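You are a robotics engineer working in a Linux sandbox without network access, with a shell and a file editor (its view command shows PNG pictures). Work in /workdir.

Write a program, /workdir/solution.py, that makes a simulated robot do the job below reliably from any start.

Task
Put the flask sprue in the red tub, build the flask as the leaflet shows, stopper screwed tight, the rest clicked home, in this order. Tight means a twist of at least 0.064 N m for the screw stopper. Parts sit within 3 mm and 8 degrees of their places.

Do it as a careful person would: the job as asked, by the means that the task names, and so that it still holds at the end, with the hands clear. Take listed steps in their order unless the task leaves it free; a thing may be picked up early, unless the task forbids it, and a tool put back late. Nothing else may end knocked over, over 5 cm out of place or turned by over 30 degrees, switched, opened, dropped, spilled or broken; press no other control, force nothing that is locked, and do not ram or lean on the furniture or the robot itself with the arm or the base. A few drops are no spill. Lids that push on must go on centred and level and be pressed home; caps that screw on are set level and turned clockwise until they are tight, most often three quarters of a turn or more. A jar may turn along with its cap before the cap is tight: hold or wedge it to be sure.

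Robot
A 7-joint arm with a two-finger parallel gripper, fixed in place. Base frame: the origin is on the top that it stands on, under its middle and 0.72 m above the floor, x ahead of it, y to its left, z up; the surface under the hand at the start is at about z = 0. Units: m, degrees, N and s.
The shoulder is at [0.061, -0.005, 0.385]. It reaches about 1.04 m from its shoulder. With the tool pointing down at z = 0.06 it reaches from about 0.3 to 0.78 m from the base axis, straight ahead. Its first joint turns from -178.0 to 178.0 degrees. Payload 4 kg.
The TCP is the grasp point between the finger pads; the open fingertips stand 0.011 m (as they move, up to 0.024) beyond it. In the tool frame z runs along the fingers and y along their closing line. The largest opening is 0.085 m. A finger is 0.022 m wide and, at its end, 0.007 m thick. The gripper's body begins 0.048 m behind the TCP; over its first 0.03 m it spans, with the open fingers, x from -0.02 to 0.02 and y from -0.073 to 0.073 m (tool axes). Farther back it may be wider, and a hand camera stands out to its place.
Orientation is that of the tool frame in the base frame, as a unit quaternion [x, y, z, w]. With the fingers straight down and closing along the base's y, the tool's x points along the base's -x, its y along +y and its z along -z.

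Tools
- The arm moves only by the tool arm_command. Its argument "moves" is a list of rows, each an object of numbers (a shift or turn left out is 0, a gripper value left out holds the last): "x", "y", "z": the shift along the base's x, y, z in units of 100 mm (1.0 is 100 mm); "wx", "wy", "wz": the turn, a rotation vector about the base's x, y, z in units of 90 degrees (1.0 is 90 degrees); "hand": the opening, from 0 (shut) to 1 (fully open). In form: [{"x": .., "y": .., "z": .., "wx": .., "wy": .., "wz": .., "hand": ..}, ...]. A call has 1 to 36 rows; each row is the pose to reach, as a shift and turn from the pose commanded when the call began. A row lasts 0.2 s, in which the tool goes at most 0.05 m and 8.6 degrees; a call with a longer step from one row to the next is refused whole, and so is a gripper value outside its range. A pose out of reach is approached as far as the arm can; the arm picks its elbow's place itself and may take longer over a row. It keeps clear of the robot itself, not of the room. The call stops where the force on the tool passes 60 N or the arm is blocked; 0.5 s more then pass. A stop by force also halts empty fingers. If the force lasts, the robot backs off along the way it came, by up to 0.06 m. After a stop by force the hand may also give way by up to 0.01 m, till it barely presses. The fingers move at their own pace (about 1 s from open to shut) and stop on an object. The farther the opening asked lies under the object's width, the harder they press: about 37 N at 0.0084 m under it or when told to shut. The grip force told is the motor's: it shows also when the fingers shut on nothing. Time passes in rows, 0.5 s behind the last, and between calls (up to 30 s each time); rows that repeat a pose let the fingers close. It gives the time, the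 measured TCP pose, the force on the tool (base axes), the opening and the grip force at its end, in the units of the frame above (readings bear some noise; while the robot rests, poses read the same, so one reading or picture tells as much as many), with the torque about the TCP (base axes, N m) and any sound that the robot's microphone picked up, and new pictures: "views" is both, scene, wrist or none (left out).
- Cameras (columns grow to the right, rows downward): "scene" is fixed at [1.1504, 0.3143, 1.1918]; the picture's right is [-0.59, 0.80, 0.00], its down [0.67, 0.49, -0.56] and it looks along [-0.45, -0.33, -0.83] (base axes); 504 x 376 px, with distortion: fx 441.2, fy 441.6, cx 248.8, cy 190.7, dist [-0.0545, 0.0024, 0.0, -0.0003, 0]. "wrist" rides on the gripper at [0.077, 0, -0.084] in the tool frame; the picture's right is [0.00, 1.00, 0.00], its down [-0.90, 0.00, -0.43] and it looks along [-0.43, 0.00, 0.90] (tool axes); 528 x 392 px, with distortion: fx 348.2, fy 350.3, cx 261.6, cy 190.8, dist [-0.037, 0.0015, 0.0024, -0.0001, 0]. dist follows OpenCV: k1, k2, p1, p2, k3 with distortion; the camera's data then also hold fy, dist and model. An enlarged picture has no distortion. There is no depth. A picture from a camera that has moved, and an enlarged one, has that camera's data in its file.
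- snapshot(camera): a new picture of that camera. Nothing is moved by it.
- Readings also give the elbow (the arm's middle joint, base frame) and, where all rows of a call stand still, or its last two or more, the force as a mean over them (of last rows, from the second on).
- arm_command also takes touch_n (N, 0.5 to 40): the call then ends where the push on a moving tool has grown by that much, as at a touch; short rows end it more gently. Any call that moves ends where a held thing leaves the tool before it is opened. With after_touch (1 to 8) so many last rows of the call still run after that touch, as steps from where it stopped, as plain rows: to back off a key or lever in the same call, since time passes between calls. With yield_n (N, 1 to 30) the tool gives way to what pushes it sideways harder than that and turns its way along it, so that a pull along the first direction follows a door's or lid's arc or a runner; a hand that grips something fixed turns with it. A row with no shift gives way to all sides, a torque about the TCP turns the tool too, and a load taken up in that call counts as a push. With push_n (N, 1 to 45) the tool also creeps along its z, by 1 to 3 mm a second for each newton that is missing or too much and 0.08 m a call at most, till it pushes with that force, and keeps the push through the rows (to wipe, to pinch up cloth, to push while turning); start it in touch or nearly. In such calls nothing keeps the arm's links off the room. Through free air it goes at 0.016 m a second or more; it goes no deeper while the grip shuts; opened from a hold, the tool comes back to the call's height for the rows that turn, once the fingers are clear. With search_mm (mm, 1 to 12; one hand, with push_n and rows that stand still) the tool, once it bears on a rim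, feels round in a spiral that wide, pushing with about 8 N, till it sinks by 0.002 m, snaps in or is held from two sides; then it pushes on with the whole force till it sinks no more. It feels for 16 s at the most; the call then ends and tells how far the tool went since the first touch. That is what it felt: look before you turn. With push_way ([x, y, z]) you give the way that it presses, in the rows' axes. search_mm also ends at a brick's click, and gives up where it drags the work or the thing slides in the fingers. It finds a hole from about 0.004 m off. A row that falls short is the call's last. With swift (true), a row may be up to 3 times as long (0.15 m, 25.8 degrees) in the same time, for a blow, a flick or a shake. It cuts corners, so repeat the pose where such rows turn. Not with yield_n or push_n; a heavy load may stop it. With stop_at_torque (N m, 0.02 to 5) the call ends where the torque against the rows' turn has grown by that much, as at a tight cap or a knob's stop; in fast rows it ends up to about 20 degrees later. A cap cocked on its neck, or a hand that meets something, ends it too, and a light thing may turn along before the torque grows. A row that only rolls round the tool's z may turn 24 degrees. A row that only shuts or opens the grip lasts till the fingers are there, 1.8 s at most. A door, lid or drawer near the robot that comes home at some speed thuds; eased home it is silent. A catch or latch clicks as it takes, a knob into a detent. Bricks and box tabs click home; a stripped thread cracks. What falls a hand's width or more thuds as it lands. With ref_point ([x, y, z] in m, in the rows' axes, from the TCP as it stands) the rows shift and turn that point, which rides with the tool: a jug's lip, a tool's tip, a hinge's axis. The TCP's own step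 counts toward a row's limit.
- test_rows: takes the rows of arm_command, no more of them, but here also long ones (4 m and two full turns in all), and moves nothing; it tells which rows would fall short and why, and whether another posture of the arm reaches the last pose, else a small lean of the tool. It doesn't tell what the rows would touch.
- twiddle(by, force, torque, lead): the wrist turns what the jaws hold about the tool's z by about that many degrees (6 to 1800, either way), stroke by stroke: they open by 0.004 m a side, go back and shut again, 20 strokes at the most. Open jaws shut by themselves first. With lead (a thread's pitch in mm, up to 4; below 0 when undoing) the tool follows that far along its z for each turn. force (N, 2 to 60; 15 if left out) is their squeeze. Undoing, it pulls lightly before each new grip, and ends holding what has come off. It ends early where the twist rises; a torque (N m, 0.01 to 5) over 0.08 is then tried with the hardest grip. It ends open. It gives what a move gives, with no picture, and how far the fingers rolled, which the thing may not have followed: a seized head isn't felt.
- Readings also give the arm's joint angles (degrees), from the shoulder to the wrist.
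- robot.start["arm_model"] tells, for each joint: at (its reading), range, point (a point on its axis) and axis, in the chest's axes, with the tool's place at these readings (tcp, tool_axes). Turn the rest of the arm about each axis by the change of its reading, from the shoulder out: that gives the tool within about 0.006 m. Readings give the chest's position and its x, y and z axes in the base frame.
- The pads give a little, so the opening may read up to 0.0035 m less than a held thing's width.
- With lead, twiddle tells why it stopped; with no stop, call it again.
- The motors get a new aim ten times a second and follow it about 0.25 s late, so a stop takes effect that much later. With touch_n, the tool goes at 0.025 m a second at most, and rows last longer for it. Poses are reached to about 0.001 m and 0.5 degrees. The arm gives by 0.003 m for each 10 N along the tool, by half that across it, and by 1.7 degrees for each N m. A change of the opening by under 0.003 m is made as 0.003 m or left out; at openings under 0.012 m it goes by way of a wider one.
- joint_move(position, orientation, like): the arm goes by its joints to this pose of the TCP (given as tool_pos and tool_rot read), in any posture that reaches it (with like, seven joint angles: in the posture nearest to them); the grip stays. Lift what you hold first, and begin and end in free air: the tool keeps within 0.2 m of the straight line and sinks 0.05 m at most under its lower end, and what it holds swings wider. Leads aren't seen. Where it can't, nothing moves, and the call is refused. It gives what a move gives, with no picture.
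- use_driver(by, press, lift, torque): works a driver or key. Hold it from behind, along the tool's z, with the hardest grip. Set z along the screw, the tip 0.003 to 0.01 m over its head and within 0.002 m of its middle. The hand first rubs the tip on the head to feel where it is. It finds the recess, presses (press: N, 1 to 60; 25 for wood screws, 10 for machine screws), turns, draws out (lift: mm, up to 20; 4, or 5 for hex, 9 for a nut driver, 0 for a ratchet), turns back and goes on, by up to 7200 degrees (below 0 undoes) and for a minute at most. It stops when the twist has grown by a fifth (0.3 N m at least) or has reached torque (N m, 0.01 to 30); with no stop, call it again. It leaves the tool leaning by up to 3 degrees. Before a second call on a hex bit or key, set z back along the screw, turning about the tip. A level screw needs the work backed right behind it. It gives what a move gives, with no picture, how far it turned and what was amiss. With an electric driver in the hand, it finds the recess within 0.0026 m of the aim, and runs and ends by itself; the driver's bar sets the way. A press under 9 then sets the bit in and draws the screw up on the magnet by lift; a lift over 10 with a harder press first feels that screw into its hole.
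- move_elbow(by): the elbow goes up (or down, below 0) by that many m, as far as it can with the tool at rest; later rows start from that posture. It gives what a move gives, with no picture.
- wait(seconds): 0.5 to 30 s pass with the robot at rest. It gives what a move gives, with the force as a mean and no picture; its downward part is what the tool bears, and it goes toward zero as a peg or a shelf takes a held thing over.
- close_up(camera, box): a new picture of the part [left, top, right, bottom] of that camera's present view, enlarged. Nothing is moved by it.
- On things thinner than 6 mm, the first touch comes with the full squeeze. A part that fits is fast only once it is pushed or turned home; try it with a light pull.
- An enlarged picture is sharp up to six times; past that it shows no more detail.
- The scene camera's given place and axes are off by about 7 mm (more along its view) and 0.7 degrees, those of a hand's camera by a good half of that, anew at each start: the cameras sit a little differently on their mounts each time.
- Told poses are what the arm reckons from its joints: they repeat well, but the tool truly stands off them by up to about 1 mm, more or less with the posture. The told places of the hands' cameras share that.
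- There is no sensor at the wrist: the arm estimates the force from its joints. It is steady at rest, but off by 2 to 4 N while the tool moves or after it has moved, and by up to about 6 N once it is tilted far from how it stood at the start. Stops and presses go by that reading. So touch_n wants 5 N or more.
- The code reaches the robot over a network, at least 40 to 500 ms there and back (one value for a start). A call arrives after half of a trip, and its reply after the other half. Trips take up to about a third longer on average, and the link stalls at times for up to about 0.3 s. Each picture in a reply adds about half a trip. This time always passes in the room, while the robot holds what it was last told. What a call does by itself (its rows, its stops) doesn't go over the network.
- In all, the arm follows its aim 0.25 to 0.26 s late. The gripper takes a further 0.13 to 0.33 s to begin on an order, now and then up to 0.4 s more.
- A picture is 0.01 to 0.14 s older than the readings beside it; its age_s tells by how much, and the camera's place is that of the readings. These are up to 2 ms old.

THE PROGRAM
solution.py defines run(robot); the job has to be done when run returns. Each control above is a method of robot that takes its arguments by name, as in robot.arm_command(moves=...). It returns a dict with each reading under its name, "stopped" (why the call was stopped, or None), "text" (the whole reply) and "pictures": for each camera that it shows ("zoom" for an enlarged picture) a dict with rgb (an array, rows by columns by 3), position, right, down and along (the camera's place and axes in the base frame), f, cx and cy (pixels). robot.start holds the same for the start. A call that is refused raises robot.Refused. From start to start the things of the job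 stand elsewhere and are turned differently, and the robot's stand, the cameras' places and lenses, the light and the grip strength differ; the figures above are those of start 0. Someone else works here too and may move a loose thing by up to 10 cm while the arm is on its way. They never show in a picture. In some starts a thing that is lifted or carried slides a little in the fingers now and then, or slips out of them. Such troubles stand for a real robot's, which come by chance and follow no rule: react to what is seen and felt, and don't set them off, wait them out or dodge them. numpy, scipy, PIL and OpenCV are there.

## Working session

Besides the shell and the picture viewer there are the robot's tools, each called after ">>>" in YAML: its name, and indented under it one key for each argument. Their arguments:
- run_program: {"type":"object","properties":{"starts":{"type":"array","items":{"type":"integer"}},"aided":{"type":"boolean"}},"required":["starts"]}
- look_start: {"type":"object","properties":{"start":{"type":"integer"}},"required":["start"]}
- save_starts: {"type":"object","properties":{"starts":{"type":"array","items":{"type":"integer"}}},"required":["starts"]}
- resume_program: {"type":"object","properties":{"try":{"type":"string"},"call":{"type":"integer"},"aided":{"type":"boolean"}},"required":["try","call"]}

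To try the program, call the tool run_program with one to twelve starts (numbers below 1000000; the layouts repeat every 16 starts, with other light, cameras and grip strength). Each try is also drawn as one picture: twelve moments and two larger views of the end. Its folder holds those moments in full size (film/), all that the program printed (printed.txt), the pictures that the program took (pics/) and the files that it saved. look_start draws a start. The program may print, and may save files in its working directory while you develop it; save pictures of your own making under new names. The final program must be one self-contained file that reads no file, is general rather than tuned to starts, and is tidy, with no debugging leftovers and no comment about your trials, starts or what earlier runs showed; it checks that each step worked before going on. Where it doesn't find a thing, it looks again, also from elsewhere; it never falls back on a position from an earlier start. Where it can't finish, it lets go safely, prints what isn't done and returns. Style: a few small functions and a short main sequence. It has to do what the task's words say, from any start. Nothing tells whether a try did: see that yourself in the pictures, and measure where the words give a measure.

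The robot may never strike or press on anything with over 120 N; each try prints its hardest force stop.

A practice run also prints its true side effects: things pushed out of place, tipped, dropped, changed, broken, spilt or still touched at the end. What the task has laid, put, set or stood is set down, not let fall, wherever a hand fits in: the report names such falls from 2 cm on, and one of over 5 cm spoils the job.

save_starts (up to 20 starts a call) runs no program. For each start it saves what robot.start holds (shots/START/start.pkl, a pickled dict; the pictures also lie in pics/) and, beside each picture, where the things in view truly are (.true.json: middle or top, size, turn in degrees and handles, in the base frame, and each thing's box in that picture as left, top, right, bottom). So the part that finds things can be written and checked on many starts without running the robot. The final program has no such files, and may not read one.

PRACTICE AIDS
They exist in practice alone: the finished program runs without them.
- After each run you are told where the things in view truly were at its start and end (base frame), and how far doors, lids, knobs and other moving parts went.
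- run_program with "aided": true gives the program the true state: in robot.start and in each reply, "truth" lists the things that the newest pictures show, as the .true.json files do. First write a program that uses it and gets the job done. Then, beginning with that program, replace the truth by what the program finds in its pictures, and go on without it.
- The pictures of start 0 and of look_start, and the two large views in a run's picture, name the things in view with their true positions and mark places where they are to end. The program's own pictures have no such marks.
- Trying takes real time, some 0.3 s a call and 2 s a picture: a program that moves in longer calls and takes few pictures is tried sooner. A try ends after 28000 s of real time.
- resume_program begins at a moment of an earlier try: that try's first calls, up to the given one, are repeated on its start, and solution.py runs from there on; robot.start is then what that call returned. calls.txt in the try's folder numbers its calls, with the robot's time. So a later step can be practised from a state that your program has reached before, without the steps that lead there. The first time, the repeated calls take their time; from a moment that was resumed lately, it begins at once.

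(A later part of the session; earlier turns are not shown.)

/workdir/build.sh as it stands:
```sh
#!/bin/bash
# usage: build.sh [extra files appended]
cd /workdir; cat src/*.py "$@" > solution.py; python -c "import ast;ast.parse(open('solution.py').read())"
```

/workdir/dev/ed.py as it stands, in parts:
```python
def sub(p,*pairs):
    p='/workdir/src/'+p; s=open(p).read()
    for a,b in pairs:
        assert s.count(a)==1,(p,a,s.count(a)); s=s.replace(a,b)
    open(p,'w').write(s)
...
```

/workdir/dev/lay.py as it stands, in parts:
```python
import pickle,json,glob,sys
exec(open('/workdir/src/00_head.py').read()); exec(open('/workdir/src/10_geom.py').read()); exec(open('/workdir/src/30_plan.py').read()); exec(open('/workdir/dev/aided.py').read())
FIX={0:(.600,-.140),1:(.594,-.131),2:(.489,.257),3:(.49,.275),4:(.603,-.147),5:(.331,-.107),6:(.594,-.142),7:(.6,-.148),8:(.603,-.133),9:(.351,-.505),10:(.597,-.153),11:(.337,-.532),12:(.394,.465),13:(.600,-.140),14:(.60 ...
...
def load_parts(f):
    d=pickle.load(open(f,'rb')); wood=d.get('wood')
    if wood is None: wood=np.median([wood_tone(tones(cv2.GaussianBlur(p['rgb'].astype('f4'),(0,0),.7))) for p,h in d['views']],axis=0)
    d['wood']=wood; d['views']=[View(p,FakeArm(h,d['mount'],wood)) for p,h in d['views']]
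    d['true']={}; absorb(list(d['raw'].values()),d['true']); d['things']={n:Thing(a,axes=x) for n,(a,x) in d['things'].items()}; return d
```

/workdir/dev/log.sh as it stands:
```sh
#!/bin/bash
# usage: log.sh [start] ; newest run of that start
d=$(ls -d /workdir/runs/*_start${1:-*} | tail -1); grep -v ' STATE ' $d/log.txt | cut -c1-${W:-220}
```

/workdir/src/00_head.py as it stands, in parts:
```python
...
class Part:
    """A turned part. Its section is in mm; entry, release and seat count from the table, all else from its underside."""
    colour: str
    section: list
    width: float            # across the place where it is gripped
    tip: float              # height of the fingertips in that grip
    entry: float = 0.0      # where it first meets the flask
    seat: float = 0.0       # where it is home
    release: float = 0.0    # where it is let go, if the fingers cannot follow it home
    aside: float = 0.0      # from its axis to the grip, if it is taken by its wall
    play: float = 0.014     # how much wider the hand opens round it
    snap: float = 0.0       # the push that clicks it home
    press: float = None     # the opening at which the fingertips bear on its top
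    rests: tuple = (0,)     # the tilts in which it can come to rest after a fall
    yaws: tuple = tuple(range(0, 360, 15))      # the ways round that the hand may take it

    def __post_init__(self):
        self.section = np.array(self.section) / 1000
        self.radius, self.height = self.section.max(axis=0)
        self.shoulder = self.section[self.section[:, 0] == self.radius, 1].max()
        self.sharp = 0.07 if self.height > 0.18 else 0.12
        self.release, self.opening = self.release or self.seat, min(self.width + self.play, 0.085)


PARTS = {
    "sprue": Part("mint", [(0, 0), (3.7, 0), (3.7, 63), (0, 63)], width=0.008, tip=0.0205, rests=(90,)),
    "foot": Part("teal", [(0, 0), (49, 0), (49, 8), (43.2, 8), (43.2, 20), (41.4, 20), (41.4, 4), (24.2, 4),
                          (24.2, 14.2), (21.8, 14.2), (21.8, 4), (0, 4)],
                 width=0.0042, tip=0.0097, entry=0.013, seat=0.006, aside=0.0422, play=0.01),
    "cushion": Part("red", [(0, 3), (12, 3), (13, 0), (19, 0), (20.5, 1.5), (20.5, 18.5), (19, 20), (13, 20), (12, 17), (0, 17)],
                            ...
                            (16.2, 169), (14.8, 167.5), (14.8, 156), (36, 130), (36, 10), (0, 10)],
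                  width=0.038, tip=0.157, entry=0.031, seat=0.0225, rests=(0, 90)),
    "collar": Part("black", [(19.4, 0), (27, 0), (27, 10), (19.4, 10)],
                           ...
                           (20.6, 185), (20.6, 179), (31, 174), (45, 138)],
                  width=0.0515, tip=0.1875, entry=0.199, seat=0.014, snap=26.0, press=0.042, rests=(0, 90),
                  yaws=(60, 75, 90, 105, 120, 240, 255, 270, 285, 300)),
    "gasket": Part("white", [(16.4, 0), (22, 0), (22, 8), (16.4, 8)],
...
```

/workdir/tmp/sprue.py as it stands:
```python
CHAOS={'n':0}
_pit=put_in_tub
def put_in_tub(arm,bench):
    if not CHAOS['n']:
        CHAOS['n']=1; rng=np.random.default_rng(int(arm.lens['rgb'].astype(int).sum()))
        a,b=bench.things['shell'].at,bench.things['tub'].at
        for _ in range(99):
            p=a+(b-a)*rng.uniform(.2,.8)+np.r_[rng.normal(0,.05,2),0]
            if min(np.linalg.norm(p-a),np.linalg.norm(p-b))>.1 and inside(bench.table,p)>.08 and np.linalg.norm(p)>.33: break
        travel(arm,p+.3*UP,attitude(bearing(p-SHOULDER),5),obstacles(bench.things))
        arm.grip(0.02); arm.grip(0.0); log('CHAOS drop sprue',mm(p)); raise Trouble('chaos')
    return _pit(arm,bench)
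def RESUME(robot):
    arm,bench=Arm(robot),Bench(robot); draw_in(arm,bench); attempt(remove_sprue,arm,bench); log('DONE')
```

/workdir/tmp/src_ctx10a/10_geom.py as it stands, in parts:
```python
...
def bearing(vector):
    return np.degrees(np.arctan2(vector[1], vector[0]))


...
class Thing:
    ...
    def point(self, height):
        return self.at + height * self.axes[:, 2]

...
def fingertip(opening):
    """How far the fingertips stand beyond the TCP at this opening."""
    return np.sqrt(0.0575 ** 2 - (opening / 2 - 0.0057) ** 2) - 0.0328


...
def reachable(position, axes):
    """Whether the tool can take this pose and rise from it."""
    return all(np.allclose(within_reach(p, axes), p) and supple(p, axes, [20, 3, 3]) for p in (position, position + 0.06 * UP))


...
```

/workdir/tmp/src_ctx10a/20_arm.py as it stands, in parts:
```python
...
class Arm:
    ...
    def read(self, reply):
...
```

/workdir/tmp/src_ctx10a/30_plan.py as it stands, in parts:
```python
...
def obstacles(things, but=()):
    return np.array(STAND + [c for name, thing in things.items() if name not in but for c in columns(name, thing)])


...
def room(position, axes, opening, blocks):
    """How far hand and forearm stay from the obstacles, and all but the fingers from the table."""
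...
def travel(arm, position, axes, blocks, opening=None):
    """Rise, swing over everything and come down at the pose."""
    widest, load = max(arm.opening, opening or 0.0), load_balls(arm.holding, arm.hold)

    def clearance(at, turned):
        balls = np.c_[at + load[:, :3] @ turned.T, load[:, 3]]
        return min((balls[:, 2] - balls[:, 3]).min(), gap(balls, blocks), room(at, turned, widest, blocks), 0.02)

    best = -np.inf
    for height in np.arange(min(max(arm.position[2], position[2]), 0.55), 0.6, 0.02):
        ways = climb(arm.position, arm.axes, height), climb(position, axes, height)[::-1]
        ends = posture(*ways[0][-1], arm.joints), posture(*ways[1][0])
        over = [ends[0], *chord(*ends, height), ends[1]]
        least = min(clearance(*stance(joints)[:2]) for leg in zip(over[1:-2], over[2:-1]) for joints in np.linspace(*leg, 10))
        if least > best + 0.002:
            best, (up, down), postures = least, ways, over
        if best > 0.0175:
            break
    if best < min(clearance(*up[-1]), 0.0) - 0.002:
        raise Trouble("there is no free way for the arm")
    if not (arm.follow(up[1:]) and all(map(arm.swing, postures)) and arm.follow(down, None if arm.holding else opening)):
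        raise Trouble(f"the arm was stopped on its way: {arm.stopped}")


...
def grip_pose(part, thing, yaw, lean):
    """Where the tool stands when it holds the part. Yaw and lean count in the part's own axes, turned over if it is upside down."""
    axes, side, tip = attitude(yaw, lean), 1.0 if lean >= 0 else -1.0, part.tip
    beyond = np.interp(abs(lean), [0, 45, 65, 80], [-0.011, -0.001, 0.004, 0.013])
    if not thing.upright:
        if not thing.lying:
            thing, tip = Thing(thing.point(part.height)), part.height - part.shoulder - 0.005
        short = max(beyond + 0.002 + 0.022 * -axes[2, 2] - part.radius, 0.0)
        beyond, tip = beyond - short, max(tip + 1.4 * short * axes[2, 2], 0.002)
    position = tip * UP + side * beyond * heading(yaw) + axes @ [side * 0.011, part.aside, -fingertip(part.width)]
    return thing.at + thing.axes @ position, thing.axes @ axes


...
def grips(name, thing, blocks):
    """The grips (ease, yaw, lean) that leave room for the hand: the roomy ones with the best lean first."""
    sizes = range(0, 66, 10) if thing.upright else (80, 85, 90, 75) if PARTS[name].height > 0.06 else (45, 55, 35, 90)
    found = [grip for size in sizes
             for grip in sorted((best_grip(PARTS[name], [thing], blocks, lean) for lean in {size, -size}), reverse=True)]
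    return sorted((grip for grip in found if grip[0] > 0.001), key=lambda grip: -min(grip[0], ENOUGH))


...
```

```bash
cd /workdir; for s in 3 11 13 22 27 29; do echo == $s; W=170 dev/log.sh $s | sed -n '/CHAOS/,$p' | grep -E 'found#.*sprue|next|TROUBLE|look_for sprue|stage|pick_up|sprue_in|SLIDE|locate sprue|DONE' | head -16; done
```

```text
== 3
103  208 !! TROUBLE in remove_sprue : chaos w0.0 sq23
152  281    found#4 10 views; sprue(235.8 251.1 3.7)y40t90.0s0.72 foot(887.0 232.0 0.0)y0s0.77 shell(316.1 229.1 0.0)y61s0.80 spring(206.9 389.1 0.0)y0s1.12
163  323    found#7 1 views; sprue(284.3 292.1 3.7)y-140t90.0s1.37
164  323    found#8 1 views; sprue(284.5 291.7 3.7)y-141t90.0s1.42
164  323    look_for sprue -> None | (284.5 291.7 3.7)y-141t90.0  TRUE(260.0 271.0 3.0) y131.0 t92
164  323 stage shell [shell, sprue]
164  323 pick_up shell 240 0
188  366 pick_up sprue 119 -80
192  378    locate sprue (284.5 291.7 3.7)y-141t90.0 -> (283.9 290.6 3.7)y-141t90.0 |   TRUE(260.0 271.0 3.0) y131.0 t92
205  400    ~SLIDE sprue arm_command by(tool) (4.1 5.7 42.0) by(base) (6.3 10.6 -40.7) tilt 92 92 z7 w2.1 sq0
206  404    ~SLIDE sprue arm_command by(tool) (6.8 -0.3 -39.4) by(base) (0.1 -0.1 40.0) tilt 92 92 z7 w2.1 sq0
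207  406    ~SLIDE sprue arm_command by(tool) (0.4 4.0 0.0) by(base) (4.0 0.0 0.0) tilt 92 92 z7 w30.1 sq0
211  411    sprue_in_tub -> True |   TRUE(133.0 343.0 7.0) y-121.0 t92
211  411 DONE
== 11
162  286 !! TROUBLE in remove_sprue : chaos w0.0 sq28
212  349    found#2 10 views; sprue(161.3 -316.2 3.7)y126t90.0s1.06 shell(158.4 -425.7 0.0)y61s0.90
216  384    found#3 1 views; sprue(161.7 -316.6 3.7)y125t90.0s1.30
217  384    found#4 1 views; sprue(161.6 -317.5 3.7)y126t90.0s1.43
217  384    look_for sprue -> None | (161.6 -317.5 3.7)y126t90.0  TRUE(142.0 -291.0 3.0) y-146.0 t92
217  384 pick_up sprue 119 -85
220  388    locate sprue (161.6 -317.5 3.7)y126t90.0 -> (161.1 -315.7 3.7)y126t90.0 |   TRUE(142.0 -291.0 3.0) y-146.0 t92
226  398 !! TROUBLE in pick_up : the sprue is not held w2.1 sq0
276  461    found#5 10 views; sprue(162.1 -316.4 3.7)y128t90.0s1.06 shell(158.4 -425.4 0.0)y61s0.88 spring(415.3 -397.6 0.0)y0s1.26
281  499    found#6 1 views; sprue(161.6 -317.3 3.7)y127t90.0s1.29
282  499    found#7 1 views; sprue(162.2 -317.2 3.7)y128t90.0s1.35
282  499    look_for sprue -> None | (162.2 -317.2 3.7)y128t90.0  TRUE(141.0 -292.0 3.0) y-143.0 t92
282  499 pick_up sprue -61 85
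286  512    locate sprue (162.2 -317.2 3.7)y128t90.0 -> (161.4 -317.6 3.7)y128t90.0 |   TRUE(141.0 -292.0 3.0) y-143.0 t92
292  520 !! TROUBLE in pick_up : the sprue is not held w2.1 sq0
342  590    found#8 10 views; sprue(122.1 -266.8 3.7)y-52t90.0s1.06 shell(158.7 -426.0 0.0)y61s0.88
== 13
105  206 !! TROUBLE in remove_sprue : chaos w0.0 sq30
154  277    found#6 10 views; sprue(102.5 -43.9 3.7)y27t90.0s0.89 foot(594.4 54.8 0.0)y0s0.74 strainer(944.3 -13.7 0.0)y0s0.74 shell(403.3 -178.6 0.0)y61s0.90
158  308    found#7 1 views; sprue(157.7 -13.7 3.7)y-152t90.0s0.72
159  308    found#8 1 views; sprue(157.1 -15.0 3.7)y-154t90.0s0.91
159  308    look_for sprue -> None | (157.1 -15.0 3.7)y-154t90.0  TRUE(129.0 -29.0 3.0) y-64.0 t92
169  324 !! TROUBLE in remove_sprue : the hand cannot get at the sprue w85.1 sq0
218  399    found#13 10 views; sprue(102.2 -43.4 3.7)y27t90.0s0.87 foot(594.5 54.8 0.0)y0s0.74 strainer(937.9 -15.8 0.0)y0s0.69 shell(403.6 -178.6 0.0)y61s0.89
222  429    found#14 1 views; sprue(159.2 -13.1 3.7)y-152t90.0s0.69
223  429    found#15 1 views; sprue(157.3 -15.3 3.7)y-154t90.0s0.92
223  429    look_for sprue -> None | (157.3 -15.3 3.7)y-154t90.0  TRUE(129.0 -29.0 3.0) y-64.0 t92
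234  446 !! TROUBLE in remove_sprue : the hand cannot get at the sprue w85.1 sq0
283  519    found#20 10 views; sprue(102.3 -43.2 3.7)y27t90.0s0.92 foot(594.5 54.8 0.0)y0s0.75 strainer(944.5 -13.5 0.0)y0s0.70 shell(403.3 -178.3 0.0)y61s0.87
287  548    found#21 1 views; sprue(157.7 -14.1 3.7)y-153t90.0s0.68
288  548    found#22 1 views; sprue(157.0 -15.1 3.7)y-154t90.0s0.96
288  548    look_for sprue -> None | (157.0 -15.1 3.7)y-154t90.0  TRUE(129.0 -29.0 3.0) y-64.0 t92
298  564 !! TROUBLE in remove_sprue : the hand cannot get at the sprue w85.1 sq0
== 22
 96  201 !! TROUBLE in remove_sprue : chaos w0.0 sq23
145  273    found#2 10 views; sprue(189.5 -110.3 3.7)y127t90.0s0.99 shell(414.3 -196.6 0.0)y61s0.75 spring(556.8 -234.2 0.0)y0s1.29
149  305    found#3 1 views; sprue(150.6 -56.5 3.7)y-53t90.0s1.28
150  305    found#4 1 views; sprue(188.7 -107.1 3.7)y127t90.0s1.29
150  305    look_for sprue -> None | (188.7 -107.1 3.7)y127t90.0  TRUE(171.0 -83.0 3.0) y-145.0 t92
150  305 !! TROUBLE in remove_sprue : the hand cannot get at the sprue w85.2 sq0
199  378    found#5 10 views; sprue(188.7 -109.2 3.7)y126t90.0s0.97 shell(414.3 -196.6 0.0)y61s0.79 spring(556.8 -233.7 0.0)y0s1.28
203  409    found#6 1 views; sprue(151.5 -56.4 3.7)y-54t90.0s1.28
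204  409    found#7 1 views; sprue(188.9 -107.1 3.7)y127t90.0s1.29
204  409    look_for sprue -> None | (188.9 -107.1 3.7)y127t90.0  TRUE(171.0 -83.0 3.0) y-145.0 t92
204  409 !! TROUBLE in remove_sprue : the hand cannot get at the sprue w85.2 sq0
251  482    found#8 10 views; sprue(151.0 -58.4 3.7)y-53t90.0s0.99 shell(415.8 -195.3 0.0)y61s0.58 spring(557.0 -233.5 0.0)y0s1.29
255  510    found#9 1 views; sprue(188.6 -107.1 3.7)y126t90.0s1.29
256  510    found#10 1 views; sprue(151.2 -56.8 3.7)y-53t90.0s1.29
256  510    look_for sprue -> None | (151.2 -56.8 3.7)y-53t90.0  TRUE(171.0 -83.0 3.0) y-145.0 t92
256  510 !! TROUBLE in remove_sprue : the hand cannot get at the sprue w85.2 sq0
== 27
 97  215 !! TROUBLE in remove_sprue : chaos w0.0 sq28
150  299    found#2 10 views; sprue(114.9 -362.0 3.7)y154t90.0s1.03 shell(158.7 -426.6 0.0)y61s0.83
155  338    found#3 1 views; sprue(58.1 -333.2 3.7)y-27t90.0s1.28
156  338    found#4 1 views; sprue(57.9 -333.0 3.7)y-28t90.0s1.56
156  338    look_for sprue -> None | (57.9 -333.0 3.7)y-28t90.0  TRUE(86.0 -348.0 3.0) y-116.0 t92
156  338 stage shell [shell, sprue]
156  338 !! TROUBLE in stage : there is no free place for the shell w85.1 sq0
206  421    found#5 10 views; sprue(114.7 -361.5 3.7)y154t90.0s0.98 shell(157.6 -425.8 0.0)y61s0.83
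210  458    found#6 1 views; sprue(57.8 -333.4 3.7)y-27t90.0s1.30
211  458    found#7 1 views; sprue(113.3 -363.0 3.7)y152t90.0s1.53
211  458    look_for sprue -> None | (113.3 -363.0 3.7)y152t90.0  TRUE(86.0 -348.0 3.0) y-116.0 t92
211  458 stage shell [shell, sprue]
211  458 !! TROUBLE in stage : there is no free place for the shell w85.1 sq0
261  543    found#8 10 views; sprue(114.7 -361.8 3.7)y154t90.0s1.02 shell(159.0 -426.3 0.0)y61s0.82
265  580    found#9 1 views; sprue(113.7 -362.2 3.7)y153t90.0s1.29
266  580    found#10 1 views; sprue(113.3 -362.8 3.7)y152t90.0s1.55
== 29
102  195 !! TROUBLE in remove_sprue : chaos w0.0 sq28
147  253    found#4 10 views; sprue(347.6 -210.5 3.7)y-149t90.0s0.95 foot(595.8 54.5 0.0)y0s0.64 shell(405.5 -180.3 0.0)y61s0.82
151  281    found#5 1 views; sprue(347.5 -209.1 3.7)y-149t90.0s1.20
152  281    found#6 1 views; sprue(348.1 -208.6 3.7)y-148t90.0s1.45
152  281    look_for sprue -> None | (348.1 -208.6 3.7)y-148t90.0  TRUE(321.0 -225.0 3.0) y120.0 t92
158  292 !! TROUBLE in remove_sprue : the hand cannot get at the sprue w85.2 sq0
203  352    found#9 10 views; sprue(293.7 -242.5 3.7)y31t90.0s0.95 foot(596.4 54.8 0.0)y0s0.66 shell(405.4 -180.5 0.0)y61s0.78
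207  380    found#10 1 views; sprue(348.1 -209.1 3.7)y-150t90.0s1.24
208  380    found#11 1 views; sprue(347.9 -208.2 3.7)y-148t90.0s1.45
208  380    look_for sprue -> None | (347.9 -208.2 3.7)y-148t90.0  TRUE(321.0 -225.0 3.0) y120.0 t92
214  390 !! TROUBLE in remove_sprue : the hand cannot get at the sprue w85.2 sq0
259  451    found#14 10 views; sprue(293.7 -242.5 3.7)y31t90.0s0.92 foot(596.4 54.6 0.0)y0s0.66 shell(405.6 -180.5 0.0)y61s0.77
263  477    found#15 1 views; sprue(347.8 -209.1 3.7)y-149t90.0s1.21
264  477    found#16 1 views; sprue(348.0 -208.3 3.7)y-148t90.0s1.44
264  477    look_for sprue -> None | (348.0 -208.3 3.7)y-148t90.0  TRUE(321.0 -225.0 3.0) y120.0 t92
270  487 !! TROUBLE in remove_sprue : the hand cannot get at the sprue w85.2 sq0
```

```bash
cd /workdir; for d in runs/04[2-9]_* runs/05[0-4]_* runs/06[24]_*; do [ -f $d/log.txt ] && grep -E 'left the tool|is not held' $d/log.txt | grep -E 'TROUBLE' | head -3 | sed "s|^|$(basename $d) |" | cut -c1-120; done | sed 's/!! TROUBLE in//; s/the arm was stopped on its way: //' | head -60; W=170 dev/log.sh 3 | sed -n '/pick_up sprue/,$p' | head -20;  W=170 dev/log.sh 11 | sed -n '/pick_up sprue/,$p' | head -8
```

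```text
042_start0 273  590  pick_up : the collar is not held
042_start0 331  717  pick_up : the collar is not held
043_start1 515  889  pick_up : the strainer is not held w37.2 sq4
043_start5 789 1482  set_on : stopped in row 4: the held thing left the too
046_start35 132  244  pick_up : the foot is not held w1.9 sq1
046_start36 254  510  survey : the held thing left the tool; the commanded 
046_start36 299  577  remove_sprue : the None is not held w85.1 sq0
049_start1013  76  140  put_down : stopped in row 7: the held thing left th
049_start1013 139  250  put_down : the held thing left the tool; the comman
049_start1017 113  223  put_down : the held thing left the tool; the comman
049_start41  80  146  put_down : the held thing left the tool; the commande
049_start41 149  267  put_down : stopped in row 18: the held thing left the
053_start1013 360  748  put_down : the held thing left the tool; the comman
053_start1013 925 1948  set_on : the held thing left the tool; the commande
062_start70 359  586  pick_up : the collar is not held w5.4 sq0
062_start70 609 1000  put_down : the held thing left the tool; the commande
062_start71 510  996  pick_up : the strainer is not held w34.8 sq33
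062_start72 659 1112  pick_up : the strainer is not held w33.3 sq0
062_start72 728 1234  put_down : the strainer is not held w33.6 sq2
062_start77 402  760  pick_up : the strainer is not held w34.4 sq3
062_start77 509  963  pick_up : the strainer is not held w33.3 sq0
062_start77 632 1204  pick_up : the strainer is not held w33.3 sq0
064_start83 187  375  put_down : the held thing left the tool; the commande
064_start85 511  894  set_on : the held thing left the tool; the commanded 
064_start92 231  380  pick_up : the liner is not held w29.1 sq0
188  366 pick_up sprue 119 -80
192  378       fit#6 sprue moved (-0.6 -1.0 0.0) sharp 0.38
192  378    locate sprue (284.5 291.7 3.7)y-141t90.0 -> (283.9 290.6 3.7)y-141t90.0 |   TRUE(260.0 271.0 3.0) y131.0 t92
198  388 put_in_tub
205  400    ~SLIDE sprue arm_command by(tool) (4.1 5.7 42.0) by(base) (6.3 10.6 -40.7) tilt 92 92 z7 w2.1 sq0
205  400       arm  (122.9 331.2 73.1) F [-0.6, -0.7, 0.9] w2.1 stopped in row 6: the held thing left the tool; the commanded pose is now the measured one
206  404    ~SLIDE sprue arm_command by(tool) (6.8 -0.3 -39.4) by(base) (0.1 -0.1 40.0) tilt 92 92 z7 w2.1 sq0
206  404       arm  (122.7 331.2 33.1) F [-0.9, -1.1, 1.5] w2.1 touch
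207  406    ~SLIDE sprue arm_command by(tool) (0.4 4.0 0.0) by(base) (4.0 0.0 0.0) tilt 92 92 z7 w30.1 sq0
211  411    sprue_in_tub -> True |   TRUE(133.0 343.0 7.0) y-121.0 t92
211  411 DONE
211  411 END
217  384 pick_up sprue 119 -85
220  388       fit#4 sprue moved (-0.5 1.8 0.0) sharp 0.42
220  388    locate sprue (161.6 -317.5 3.7)y126t90.0 -> (161.1 -315.7 3.7)y126t90.0 |   TRUE(142.0 -291.0 3.0) y-146.0 t92
225  397       arm  (143.0 -290.0 30.9) F [-0.2, 1.1, 0.7] w2.1 stopped in row 1: the held thing left the tool; the commanded pose is now the measured one
226  398 !! TROUBLE in pick_up : the sprue is not held w2.1 sq0
226  398 recover
228  400 survey
276  461    found#5 10 views; sprue(162.1 -316.4 3.7)y128t90.0s1.06 shell(158.4 -425.4 0.0)y61s0.88 spring(415.3 -397.6 0.0)y0s1.26
```

```bash
cd /workdir; cat > tmp/e1.py <<'E'
exec(open('dev/ed.py').read())
sub('00_head.py',('''    yaws: tuple = tuple(range(0, 360, 15))      # the ways round that the hand may take it
''','''    leans: tuple = (45, 55, 35, 90)             # the angles from its axis at which the hand may take it when it lies
    yaws: tuple = tuple(range(0, 360, 15))      # the ways round that the hand may take it when it stands
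'''),('tip=0.0205, rests=(90,)),','tip=0.0205, rests=(90,),\n                  leans=(90, 75, 105, 60, 120, 45, 135)),'),
('seat=0.0225, rests=(0, 90)),','seat=0.0225, rests=(0, 90), leans=(80, 85, 90, 75)),'),
('''press=0.042, rests=(0, 90),
                  yaws=''','''press=0.042, rests=(0, 90),
                  leans=(80, 85, 90, 75), yaws='''))
sub('30_plan.py',('''    sizes = range(0, 66, 10) if thing.upright else (80, 85, 90, 75) if PARTS[name].height > 0.06 else (45, 55, 35, 90)
''','''    sizes = range(0, 66, 10) if thing.upright else PARTS[name].leans
'''),('''        short = max(beyond + 0.002 + 0.022 * -axes[2, 2] - part.radius, 0.0)
''','''        deepest = max(part.radius - 0.002, 0.6 * part.radius + 0.002)
        short = max(beyond + 0.022 * max(-axes[2, 2], 0.0) - deepest, 0.0)
'''))
E
python tmp/e1.py; ./build.sh; cat > tmp/q.py <<'E'
exec(open('/workdir/dev/lay.py').read())
for k,n in ((3,8),(13,8),(22,4),(27,4),(29,6)):
    d=load_parts(f'runs/065_start{k}/parts{n}.pkl'); th=d['things']
    G=grips('sprue',th['sprue'],obstacles(th,but=['sprue'])); print(k,[(round(g[0]*1e3,1),g[2]) for g in G])
    for g in G[:3]:
        p,a=grip_pose(PARTS['sprue'],th['sprue'],*g[1:]); c=[p+a@[x,0,fingertip(.008)] for x in(-.011,.011)]; print('   ',g[2],[((q-th['sprue'].at)@th['sprue'].axes[:,2]*1e3).round(1) for q in c],[round(q[2]*1e3,1) for q in c])
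E
python tmp/q.py
```

```text
3 []
13 []
22 []
27 []
29 []
```

```bash
cd /workdir; cat > tmp/q.py <<'E'
exec(open('/workdir/dev/lay.py').read())
for k,n in ((3,8),(13,8),(22,4),(27,4),(29,6),(11,4)):
    d=load_parts(f'runs/065_start{k}/parts{n}.pkl'); th=d['things']; t=th['sprue']; B=obstacles(th,but=['sprue'])
    print(k,t.point(.03).round(3),round(t.yaw),'shell',th['shell'].at.round(3),round(th['shell'].yaw))
    for l in PARTS['sprue'].leans:
        o=[]
        for s in (1,-1):
            yaw=bearing(-t.axes[2])+180*(s<0); p,a=grip_pose(PARTS['sprue'],t,yaw,s*l)
            o+=[reachable(p,a),round(room(p,a,.022,B)*1e3,1),round(room(p,a,.022,obstacles({}))*1e3,1)]
        c=[p+a@[x,0,fingertip(.008)] for x in(-.011,.011)]
        print('   ',l,*o,[float(((q-t.at)@t.axes[:,2]*1e3).round(1)) for q in c],[float(round(q[2]*1e3,1)) for q in c])
E
python tmp/q.py
```

```text
3 [0.261 0.273 0.004] -140 shell [0.316 0.229 0.   ] 165
    90 True -41.9 34.7 True -41.9 34.7 [42.5, 20.5] [-0.5, -0.5]
    75 False -36.1 24.6 False -36.1 34.4 [37.6, 16.3] [-0.5, 5.2]
    105 False -44.0 34.4 True -44.0 34.4 [44.9, 23.7] [5.2, -0.5]
    60 False -19.4 -0.3 False -15.9 26.2 [32.9, 13.8] [-0.5, 10.5]
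    120 False -31.4 30.9 True -31.4 30.9 [45.7, 26.6] [10.5, -0.5]
    45 False -16.2 -16.2 False -14.6 -0.5 [25.8, 10.3] [-0.5, 15.0]
    135 False -21.5 24.4 True -21.5 12.5 [44.7, 29.2] [15.0, -0.5]
13 [ 0.131 -0.028  0.004] -152 shell [ 0.403 -0.179  0.   ] 165
    90 False -44.5 -43.8 False -44.5 -28.5 [42.5, 20.5] [-0.5, -0.5]
    75 False -45.4 -45.4 False -45.4 -45.4 [37.6, 16.3] [-0.5, 5.2]
    105 False -32.9 -32.9 False -17.0 -17.0 [44.9, 23.7] [5.2, -0.5]
    60 False -61.1 -61.1 False -61.1 -61.1 [32.9, 13.8] [-0.5, 10.5]
    120 False -14.5 -14.5 False -14.5 -14.5 [45.7, 26.6] [10.5, -0.5]
    45 False -62.1 -62.1 False -60.2 -60.2 [25.8, 10.3] [-0.5, 15.0]
    135 False -13.3 -13.3 True -13.3 -13.3 [44.7, 29.2] [15.0, -0.5]
22 [ 0.169 -0.081  0.004] -53 shell [ 0.414 -0.197  0.   ] 152
    90 False -17.3 -8.9 False -17.3 -14.1 [42.5, 20.5] [-0.5, -0.5]
    75 False -17.6 4.0 False -17.6 4.0 [37.6, 16.3] [-0.5, 5.2]
    105 False -39.0 -39.0 False -45.7 -45.7 [44.9, 23.7] [5.2, -0.5]
    60 True -21.1 16.6 False -21.1 16.6 [32.9, 13.8] [-0.5, 10.5]
    120 False -66.7 -66.7 False -66.7 -66.7 [45.7, 26.6] [10.5, -0.5]
    45 True -27.1 12.5 False -19.1 20.3 [25.8, 10.3] [-0.5, 15.0]
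    135 False -61.2 -61.2 False -61.2 -61.2 [44.7, 29.2] [15.0, -0.5]
27 [ 0.085 -0.347  0.004] -27 shell [ 0.159 -0.427  0.   ] 115
    90 True -28.8 34.7 True -22.6 34.7 [42.5, 20.5] [-0.5, -0.5]
    75 True -49.3 34.4 True -36.1 34.4 [37.6, 16.3] [-0.5, 5.2]
    105 True -23.3 34.4 True -3.1 34.4 [44.9, 23.7] [5.2, -0.5]
    60 True -44.7 30.9 True -44.7 30.9 [32.9, 13.8] [-0.5, 10.5]
    120 True -7.7 30.9 False -3.4 30.9 [45.7, 26.6] [10.5, -0.5]
    45 True -51.6 12.5 True -51.6 24.4 [25.8, 10.3] [-0.5, 15.0]
    135 True -8.0 24.4 True -8.0 12.5 [44.7, 29.2] [15.0, -0.5]
29 [ 0.322 -0.225  0.004] -149 shell [ 0.406 -0.18   0.   ] 164
    90 True -16.6 34.7 True -55.8 34.7 [42.5, 20.5] [-0.5, -0.5]
    75 False -11.6 34.4 True -27.3 34.4 [37.6, 16.3] [-0.5, 5.2]
    105 True -44.8 34.4 True -54.8 34.4 [44.9, 23.7] [5.2, -0.5]
    60 True -15.1 30.9 False -15.1 30.9 [32.9, 13.8] [-0.5, 10.5]
    120 True -66.4 30.9 True -66.4 30.9 [45.7, 26.6] [10.5, -0.5]
    45 True -20.3 12.5 False -20.3 24.4 [25.8, 10.3] [-0.5, 15.0]
    135 False -82.3 24.4 True -82.3 12.5 [44.7, 29.2] [15.0, -0.5]
11 [ 0.144 -0.292  0.004] 125 shell [ 0.158 -0.426  0.   ] 114
    90 True 9.1 34.7 True -1.9 34.7 [42.5, 20.5] [-0.5, -0.5]
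    75 False 12.0 34.4 False 12.0 34.4 [37.6, 16.3] [-0.5, 5.2]
    105 False -11.6 34.4 True -27.6 34.4 [44.9, 23.7] [5.2, -0.5]
    60 False 0.6 14.8 False 5.7 30.9 [32.9, 13.8] [-0.5, 10.5]
    120 False -23.5 30.9 True -29.1 30.9 [45.7, 26.6] [10.5, -0.5]
    45 False -27.2 -2.3 False -1.8 13.3 [25.8, 10.3] [-0.5, 15.0]
    135 False -27.2 24.4 True -27.2 12.5 [44.7, 29.2] [15.0, -0.5]
```

```bash
cd /workdir; ./build.sh dev/trace.py
```

```text
(no output)
```

>>> run_program:
  starts: [100,101,102,103,104,105,106,107,108,109,110,111]

```text
start 100: the program ran to its end; ended at 1677 s after 894 calls; force stops 0; side effects: none; picture: runs/066_start100/film.png
truly, at the start (base frame, m): flask sprue middle [0.587, -0.184, 0.048], turned 83.0 degrees; flask foot middle [0.733, 0.021, 0.01], turned -83.0 degrees; liner cushion middle [0.574, 0.036, 0.01], turned 175.0 degrees; steel liner middle [0.834, -0.166, 0.085], turned -107.0 degrees; rubber collar middle [0.938, 0.003, 0.005], turned -118.0 degrees; tea strainer middle [0.721, -0.154, 0.019], turned -46.0 degrees; stopper spring middle [0.323, -0.16, 0.01], turned 94.0 degrees; inner cup middle [0.337, -0.089, 0.015], turned 167.0 degrees; small flask shell middle [0.472, -0.154, 0.04], turned 83.0 degrees; neck gasket middle [0.351, -0.002, 0.004], turned 174.0 degrees; screw stopper middle [0.449, -0.005, 0.013], turned 155.0 degrees; pouring button middle [0.267, -0.127, 0.008], turned 62.0 degrees; flask cup middle [0.162, -0.096, 0.026], turned -33.0 degrees
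truly, at the end (base frame, m): flask foot middle [0.601, -0.14, 0.016], turned -37.0 degrees; small flask shell middle [0.583, -0.14, 0.112], turned 180.0 degrees; flask cup middle [0.601, -0.14, 0.22], turned -48.0 degrees; leaflet middle [0.533, -0.407, 0.133], turned -180.0 degrees

start 101: the program ran to its end; ended at 1385 s after 751 calls; force stops 0; side effects: none; picture: runs/066_start101/film.png
truly, at the start (base frame, m): flask sprue middle [0.438, -0.198, 0.048], turned -20.0 degrees; red tub top [0.717, -0.096, 0.004], turned -178.0 degrees; flask foot middle [0.196, -0.291, 0.01], turned 131.0 degrees; liner cushion middle [0.086, -0.156, 0.01], turned -134.0 degrees; steel liner middle [0.202, -0.044, 0.085], turned -32.0 degrees; rubber collar middle [0.014, -0.242, 0.005], turned -103.0 degrees; tea strainer middle [0.055, -0.327, 0.019], turned -20.0 degrees; stopper spring middle [0.379, -0.321, 0.01], turned 143.0 degrees; inner cup middle [0.534, -0.252, 0.015], turned -26.0 degrees; small flask shell middle [0.494, -0.093, 0.04], turned -20.0 degrees; neck gasket middle [0.312, -0.291, 0.004], turned 29.0 degrees; screw stopper middle [0.745, -0.271, 0.013], turned 119.0 degrees; pouring button middle [0.592, -0.053, 0.008], turned 19.0 degrees; flask cup middle [0.629, -0.298, 0.026], turned 113.0 degrees; leaflet middle [0.389, 0.15, 0.133], turned 3.0 degrees; red tub middle [0.717, -0.096, 0.023], turned -178.0 degrees
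truly, at the end (base frame, m): flask sprue middle [0.715, -0.093, 0.036], turned -123.0 degrees; red tub top [0.719, -0.096, 0.004], turned -178.0 degrees; flask foot middle [0.35, -0.111, 0.016], turned 175.0 degrees; small flask shell middle [0.368, -0.111, 0.112], turned 0.0 degrees; flask cup middle [0.351, -0.111, 0.219], turned 128.0 degrees; leaflet middle [0.389, 0.15, 0.133], turned 3.0 degrees

start 102: the program ran to its end; ended at 1497 s after 793 calls; force stops 0; side effects: none; picture: runs/066_start102/film.png
truly, at the start (base frame, m): flask sprue middle [0.415, -0.195, 0.216], turned 153.0 degrees; red tub top [0.221, -0.203, 0.004], turned -159.0 degrees; flask foot middle [0.795, 0.014, 0.01], turned -160.0 degrees; liner cushion middle [0.743, -0.242, 0.01], turned -44.0 degrees; steel liner middle [0.753, -0.136, 0.085], turned 143.0 degrees; rubber collar middle [0.982, -0.031, 0.005], turned -163.0 degrees; tea strainer middle [0.998, -0.171, 0.019], turned -11.0 degrees; stopper spring middle [0.555, -0.231, 0.01], turned -26.0 degrees; inner cup middle [0.44, 0.005, 0.015], turned 80.0 degrees; small flask shell middle [0.4, -0.187, 0.098], turned 153.0 degrees; neck gasket middle [0.556, 0.017, 0.004], turned -48.0 degrees; screw stopper middle [0.304, -0.042, 0.013], turned 43.0 degrees; pouring button middle [0.496, -0.056, 0.008], turned 176.0 degrees; flask cup middle [0.207, -0.056, 0.026], turned -8.0 degrees; leaflet middle [0.65, -0.406, 0.133], turned -175.0 degrees
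truly, at the end (base frame, m): flask sprue middle [0.219, -0.204, 0.036], turned 123.0 degrees; red tub top [0.221, -0.203, 0.004], turned -159.0 degrees; flask foot middle [0.645, -0.132, 0.023], turned -86.0 degrees; liner cushion middle [0.743, -0.242, 0.01], turned -44.0 degrees; steel liner middle [0.753, -0.136, 0.085], turned 143.0 degrees; rubber collar middle [0.982, -0.031, 0.005], turned -163.0 degrees; tea strainer middle [0.998, -0.171, 0.019], turned -11.0 degrees; stopper spring middle [0.555, -0.231, 0.01], turned -26.0 degrees; inner cup middle [0.44, 0.005, 0.015], turned 80.0 degrees; small flask shell middle [0.4, -0.187, 0.098], turned 153.0 degrees; neck gasket middle [0.556, 0.017, 0.004], turned -48.0 degrees; screw stopper middle [0.304, -0.042, 0.013], turned 43.0 degrees; pouring button middle [0.496, -0.056, 0.008], turned 176.0 degrees; flask cup middle [0.207, -0.056, 0.026], turned -8.0 degrees; leaflet middle [0.65, -0.406, 0.133], turned -175.0 degrees; red tub middle [0.221, -0.203, 0.023], turned -159.0 degrees
Not finished: the foot is not on the flask. Not built in: foot, cushion, liner, collar, strainer, shell, gasket, stopper, spring, button, inner cup, cup.

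start 103: the program ran to its end; ended at 1837 s after 845 calls; force stops 0; side effects: none; picture: runs/066_start103/film.png
truly, at the start (base frame, m): flask sprue middle [0.364, -0.095, 0.048], turned -152.0 degrees; red tub top [0.211, -0.209, 0.004], turned -175.0 degrees; flask foot middle [0.777, 0.015, 0.01], turned -40.0 degrees; liner cushion middle [0.566, 0.047, 0.01], turned 14.0 degrees; steel liner middle [0.82, -0.116, 0.085], turned -8.0 degrees; rubber collar middle [0.988, -0.089, 0.005], turned -29.0 degrees; tea strainer middle [0.895, 0.029, 0.019], turned -36.0 degrees; stopper spring middle [0.572, -0.009, 0.01], turned 64.0 degrees; inner cup middle [0.464, 0.074, 0.015], turned 106.0 degrees; small flask shell middle [0.406, -0.207, 0.04], turned -152.0 degrees; neck gasket middle [0.719, -0.221, 0.004], turned 163.0 degrees; screw stopper middle [0.492, -0.031, 0.013], turned 161.0 degrees; pouring button middle [0.426, -0.015, 0.008], turned 140.0 degrees; flask cup middle [0.237, -0.039, 0.026], turned -95.0 degrees; leaflet middle [0.636, -0.403, 0.133], turned -179.0 degrees; red tub middle [0.211, -0.209, 0.023], turned -175.0 degrees
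truly, at the end (base frame, m): flask sprue middle [0.21, -0.209, 0.036], turned -60.0 degrees; red tub top [0.211, -0.209, 0.004], turned -175.0 degrees; flask foot middle [0.601, -0.14, 0.016], turned 36.0 degrees; small flask shell middle [0.583, -0.14, 0.112], turned 180.0 degrees; flask cup middle [0.601, -0.14, 0.219], turned -81.0 degrees; leaflet middle [0.636, -0.403, 0.133], turned -179.0 degrees

start 104: the program ran to its end; ended at 1511 s after 829 calls; force stops 0; side effects: none; picture: runs/066_start104/film.png
truly, at the start (base frame, m): flask sprue middle [0.372, -0.015, 0.048], turned 173.0 degrees; flask foot middle [0.675, 0.005, 0.01], turned -110.0 degrees; liner cushion middle [0.919, 0.032, 0.01], turned 76.0 degrees; steel liner middle [0.824, -0.24, 0.085], turned 97.0 degrees; rubber collar middle [0.716, -0.149, 0.005], turned 172.0 degrees; tea strainer middle [0.871, -0.069, 0.019], turned -48.0 degrees; stopper spring middle [0.524, -0.246, 0.01], turned 150.0 degrees; inner cup middle [0.465, 0.045, 0.015], turned -166.0 degrees; small flask shell middle [0.342, -0.131, 0.04], turned 173.0 degrees; neck gasket middle [0.325, 0.021, 0.004], turned 134.0 degrees; screw stopper middle [0.492, -0.143, 0.013], turned 103.0 degrees; pouring button middle [0.576, 0.012, 0.008], turned -115.0 degrees; flask cup middle [0.213, 0.018, 0.026], turned -19.0 degrees
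truly, at the end (base frame, m): flask sprue middle [0.21, -0.206, 0.036], turned -32.0 degrees; red tub top [0.21, -0.207, 0.004], turned 170.0 degrees; flask foot middle [0.601, -0.14, 0.016], turned -124.0 degrees; small flask shell middle [0.583, -0.14, 0.112], turned 179.0 degrees; flask cup middle [0.601, -0.14, 0.219], turned -39.0 degrees; leaflet middle [0.469, -0.402, 0.133], turned 175.0 degrees

start 105: the program ran to its end; ended at 1633 s after 797 calls; force stops 0; side effects: none; picture: runs/066_start105/film.png
truly, at the start (base frame, m): flask sprue middle [0.267, -0.417, 0.048], turned 77.0 degrees; flask foot middle [0.559, -0.534, 0.01], turned 159.0 degrees; liner cushion middle [0.631, -0.686, 0.01], turned -135.0 degrees; steel liner middle [0.371, -0.676, 0.085], turned -137.0 degrees; rubber collar middle [0.454, -0.738, 0.005], turned -61.0 degrees; tea strainer middle [0.411, -0.439, 0.019], turned 94.0 degrees; stopper spring middle [0.353, -0.401, 0.01], turned 93.0 degrees; inner cup middle [0.418, -0.576, 0.015], turned 86.0 degrees; small flask shell middle [0.155, -0.374, 0.04], turned 77.0 degrees; neck gasket middle [0.263, -0.396, 0.004], turned -37.0 degrees; screw stopper middle [0.242, -0.613, 0.013], turned 10.0 degrees; pouring button middle [0.349, -0.271, 0.008], turned 108.0 degrees; flask cup middle [0.236, -0.232, 0.026], turned -67.0 degrees; leaflet middle [0.109, -0.694, 0.133], turned 136.0 degrees; red tub middle [0.014, -0.283, 0.023], turned -149.0 degrees
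truly, at the end (base frame, m): flask sprue middle [0.014, -0.282, 0.036], turned -106.0 degrees; flask foot middle [0.325, -0.524, 0.016], turned 143.0 degrees; small flask shell middle [0.312, -0.511, 0.112], turned 136.0 degrees; flask cup middle [0.325, -0.524, 0.219], turned -66.0 degrees; leaflet middle [0.109, -0.694, 0.133], turned 136.0 degrees

start 106: the program ran to its end; ended at 2114 s after 951 calls; force stops 0; side effects: none; picture: runs/066_start106/film.png
truly, at the start (base frame, m): flask sprue middle [0.407, -0.303, 0.048], turned 4.0 degrees; red tub top [0.193, -0.206, 0.004], turned 178.0 degrees; flask foot middle [0.727, -0.02, 0.01], turned -180.0 degrees; liner cushion middle [0.915, 0.039, 0.01], turned 62.0 degrees; steel liner middle [0.88, -0.06, 0.085], turned 129.0 degrees; rubber collar middle [0.858, -0.185, 0.005], turned -46.0 degrees; tea strainer middle [0.739, -0.234, 0.019], turned 109.0 degrees; stopper spring middle [0.551, 0.065, 0.01], turned 125.0 degrees; inner cup middle [0.35, -0.026, 0.015], turned -180.0 degrees; small flask shell middle [0.414, -0.183, 0.04], turned 4.0 degrees; neck gasket middle [0.51, -0.224, 0.004], turned 7.0 degrees; screw stopper middle [0.538, -0.02, 0.013], turned 114.0 degrees; pouring button middle [0.32, 0.063, 0.008], turned 114.0 degrees; flask cup middle [0.227, -0.024, 0.026], turned -44.0 degrees; leaflet middle [0.673, -0.38, 0.133], turned 179.0 degrees; red tub middle [0.193, -0.206, 0.023], turned 178.0 degrees
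truly, at the end (base frame, m): flask sprue middle [0.19, -0.207, 0.036], turned -53.0 degrees; red tub top [0.191, -0.206, 0.004], turned 178.0 degrees; flask foot middle [0.6, -0.141, 0.016], turned 180.0 degrees; small flask shell middle [0.583, -0.141, 0.112], turned 180.0 degrees; flask cup middle [0.6, -0.141, 0.22], turned -31.0 degrees; leaflet middle [0.673, -0.38, 0.133], turned 179.0 degrees

start 107: the program ran to its end; ended at 1500 s after 785 calls; force stops 0; side effects: none; picture: runs/066_start107/film.png
truly, at the start (base frame, m): flask sprue middle [0.159, -0.425, 0.216], turned 114.0 degrees; red tub top [0.054, -0.229, 0.004], turned 149.0 degrees; flask foot middle [0.546, -0.505, 0.01], turned -62.0 degrees; liner cushion middle [0.277, -0.454, 0.01], turned -21.0 degrees; steel liner middle [0.679, -0.594, 0.085], turned -150.0 degrees; rubber collar middle [0.446, -0.637, 0.005], turned -5.0 degrees; tea strainer middle [0.553, -0.703, 0.019], turned -128.0 degrees; stopper spring middle [0.412, -0.398, 0.01], turned -150.0 degrees; inner cup middle [0.414, -0.482, 0.015], turned -59.0 degrees; small flask shell middle [0.151, -0.409, 0.098], turned 114.0 degrees; neck gasket middle [0.347, -0.375, 0.004], turned 51.0 degrees; screw stopper middle [0.234, -0.596, 0.013], turned -97.0 degrees; pouring button middle [0.37, -0.316, 0.008], turned -95.0 degrees; flask cup middle [0.274, -0.259, 0.026], turned -85.0 degrees
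truly, at the end (base frame, m): flask sprue middle [0.053, -0.226, 0.036], turned 84.0 degrees; red tub top [0.054, -0.229, 0.004], turned 149.0 degrees; flask foot middle [0.325, -0.524, 0.016], turned -78.0 degrees; small flask shell middle [0.312, -0.511, 0.112], turned 135.0 degrees; flask cup middle [0.325, -0.524, 0.219], turned -101.0 degrees; leaflet middle [0.056, -0.629, 0.133], turned 137.0 degrees

start 108: the program ran to its end; ended at 1448 s after 794 calls; force stops 0; side effects: none; picture: runs/066_start108/film.png
truly, at the start (base frame, m): flask sprue middle [0.322, 0.45, 0.048], turned 151.0 degrees; red tub top [0.126, 0.234, 0.004], turned 139.0 degrees; flask foot middle [0.281, 0.606, 0.01], turned -128.0 degrees; liner cushion middle [0.494, 0.514, 0.01], turned -51.0 degrees; steel liner middle [0.455, 0.631, 0.085], turned 34.0 degrees; rubber collar middle [0.495, 0.77, 0.005], turned -33.0 degrees; tea strainer middle [0.538, 0.565, 0.019], turned -99.0 degrees; stopper spring middle [0.315, 0.522, 0.01], turned -107.0 degrees; inner cup middle [0.176, 0.437, 0.015], turned -130.0 degrees; small flask shell middle [0.251, 0.354, 0.04], turned 151.0 degrees; neck gasket middle [0.407, 0.363, 0.004], turned -76.0 degrees; screw stopper middle [0.241, 0.491, 0.013], turned -64.0 degrees; pouring button middle [0.1, 0.476, 0.008], turned 39.0 degrees; flask cup middle [0.037, 0.343, 0.026], turned -155.0 degrees; leaflet middle [0.582, 0.311, 0.133], turned -130.0 degrees
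truly, at the end (base frame, m): flask sprue middle [0.124, 0.26, 0.036], turned 89.0 degrees; red tub top [0.126, 0.234, 0.004], turned 139.0 degrees; flask foot middle [0.382, 0.468, 0.016], turned -143.0 degrees; small flask shell middle [0.369, 0.455, 0.112], turned -136.0 degrees; flask cup middle [0.382, 0.468, 0.219], turned 175.0 degrees; leaflet middle [0.582, 0.311, 0.133], turned -130.0 degrees

start 109: the program ran to its end; ended at 1370 s after 730 calls; force stops 0; side effects: none; picture: runs/066_start109/film.png
truly, at the start (base frame, m): flask sprue middle [0.402, -0.177, 0.216], turned 165.0 degrees; red tub top [0.231, -0.195, 0.004], turned 180.0 degrees; flask foot middle [0.594, 0.056, 0.01], turned 74.0 degrees; liner cushion middle [0.466, -0.024, 0.01], turned 95.0 degrees; steel liner middle [0.905, -0.339, 0.085], turned 174.0 degrees; rubber collar middle [0.771, -0.139, 0.005], turned -66.0 degrees; tea strainer middle [0.943, -0.014, 0.019], turned 125.0 degrees; stopper spring middle [0.172, -0.03, 0.01], turned 23.0 degrees; inner cup middle [0.303, 0.047, 0.015], turned -159.0 degrees; small flask shell middle [0.385, -0.173, 0.098], turned 165.0 degrees; neck gasket middle [0.524, -0.219, 0.004], turned 52.0 degrees; screw stopper middle [0.691, -0.058, 0.013], turned -33.0 degrees; pouring button middle [0.546, -0.057, 0.008], turned -121.0 degrees; flask cup middle [0.362, -0.041, 0.026], turned -175.0 degrees; red tub middle [0.231, -0.195, 0.023], turned 180.0 degrees
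truly, at the end (base frame, m): flask sprue middle [0.23, -0.195, 0.036], turned 135.0 degrees; red tub top [0.231, -0.195, 0.004], turned 180.0 degrees; flask foot middle [0.601, -0.14, 0.016], turned 57.0 degrees; small flask shell middle [0.583, -0.14, 0.112], turned 180.0 degrees; flask cup middle [0.601, -0.14, 0.219], turned -175.0 degrees; leaflet middle [0.588, -0.375, 0.133], turned -178.0 degrees

start 110: the program ran to its end; ended at 1519 s after 850 calls; force stops 0; side effects: none; picture: runs/066_start110/film.png
truly, at the start (base frame, m): flask sprue middle [0.391, 0.331, 0.048], turned -175.0 degrees; flask foot middle [0.735, 0.391, 0.01], turned -123.0 degrees; liner cushion middle [0.557, 0.354, 0.01], turned 143.0 degrees; steel liner middle [0.892, 0.376, 0.085], turned 126.0 degrees; rubber collar middle [0.683, 0.159, 0.005], turned 163.0 degrees; tea strainer middle [0.704, 0.269, 0.019], turned -112.0 degrees; stopper spring middle [0.711, 0.485, 0.01], turned -89.0 degrees; inner cup middle [0.321, 0.394, 0.015], turned -62.0 degrees; small flask shell middle [0.386, 0.211, 0.04], turned -175.0 degrees; neck gasket middle [0.422, 0.37, 0.004], turned 159.0 degrees; screw stopper middle [0.608, 0.447, 0.013], turned 52.0 degrees; pouring button middle [0.368, 0.458, 0.008], turned 91.0 degrees; flask cup middle [0.193, 0.423, 0.026], turned 81.0 degrees; red tub middle [0.225, 0.253, 0.023], turned 176.0 degrees
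truly, at the end (base frame, m): flask sprue middle [0.224, 0.252, 0.036], turned 58.0 degrees; red tub top [0.225, 0.253, 0.004], turned 176.0 degrees; flask foot middle [0.601, 0.26, 0.016], turned -129.0 degrees; small flask shell middle [0.583, 0.26, 0.112], turned -179.0 degrees; flask cup middle [0.601, 0.26, 0.22], turned 36.0 degrees; leaflet middle [0.595, -0.005, 0.133], turned -179.0 degrees

start 111: the program ran to its end; ended at 1271 s after 711 calls; force stops 0; side effects: none; picture: runs/066_start111/film.png
truly, at the start (base frame, m): flask sprue middle [0.307, -0.114, 0.048], turned -119.0 degrees; red tub top [0.206, -0.231, 0.004], turned -176.0 degrees; flask foot middle [0.769, -0.037, 0.01], turned -8.0 degrees; liner cushion middle [0.455, -0.011, 0.01], turned 106.0 degrees; steel liner middle [0.739, -0.179, 0.085], turned -113.0 degrees; rubber collar middle [0.896, -0.012, 0.005], turned 172.0 degrees; tea strainer middle [0.894, 0.06, 0.019], turned 157.0 degrees; stopper spring middle [0.611, 0.052, 0.01], turned -97.0 degrees; inner cup middle [0.438, 0.072, 0.015], turned 29.0 degrees; small flask shell middle [0.404, -0.185, 0.04], turned -119.0 degrees; neck gasket middle [0.575, -0.25, 0.004], turned -72.0 degrees; screw stopper middle [0.609, -0.013, 0.013], turned -62.0 degrees; pouring button middle [0.348, 0.019, 0.008], turned -138.0 degrees; flask cup middle [0.233, -0.037, 0.026], turned 177.0 degrees; red tub middle [0.206, -0.231, 0.023], turned -176.0 degrees
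truly, at the end (base frame, m): flask sprue middle [0.205, -0.231, 0.036], turned 118.0 degrees; red tub top [0.206, -0.231, 0.004], turned -176.0 degrees; flask foot middle [0.601, -0.141, 0.016], turned -51.0 degrees; small flask shell middle [0.583, -0.141, 0.112], turned 180.0 degrees; flask cup middle [0.6, -0.141, 0.22], turned -168.0 degrees; leaflet middle [0.65, -0.409, 0.133], turned 177.0 degrees
```

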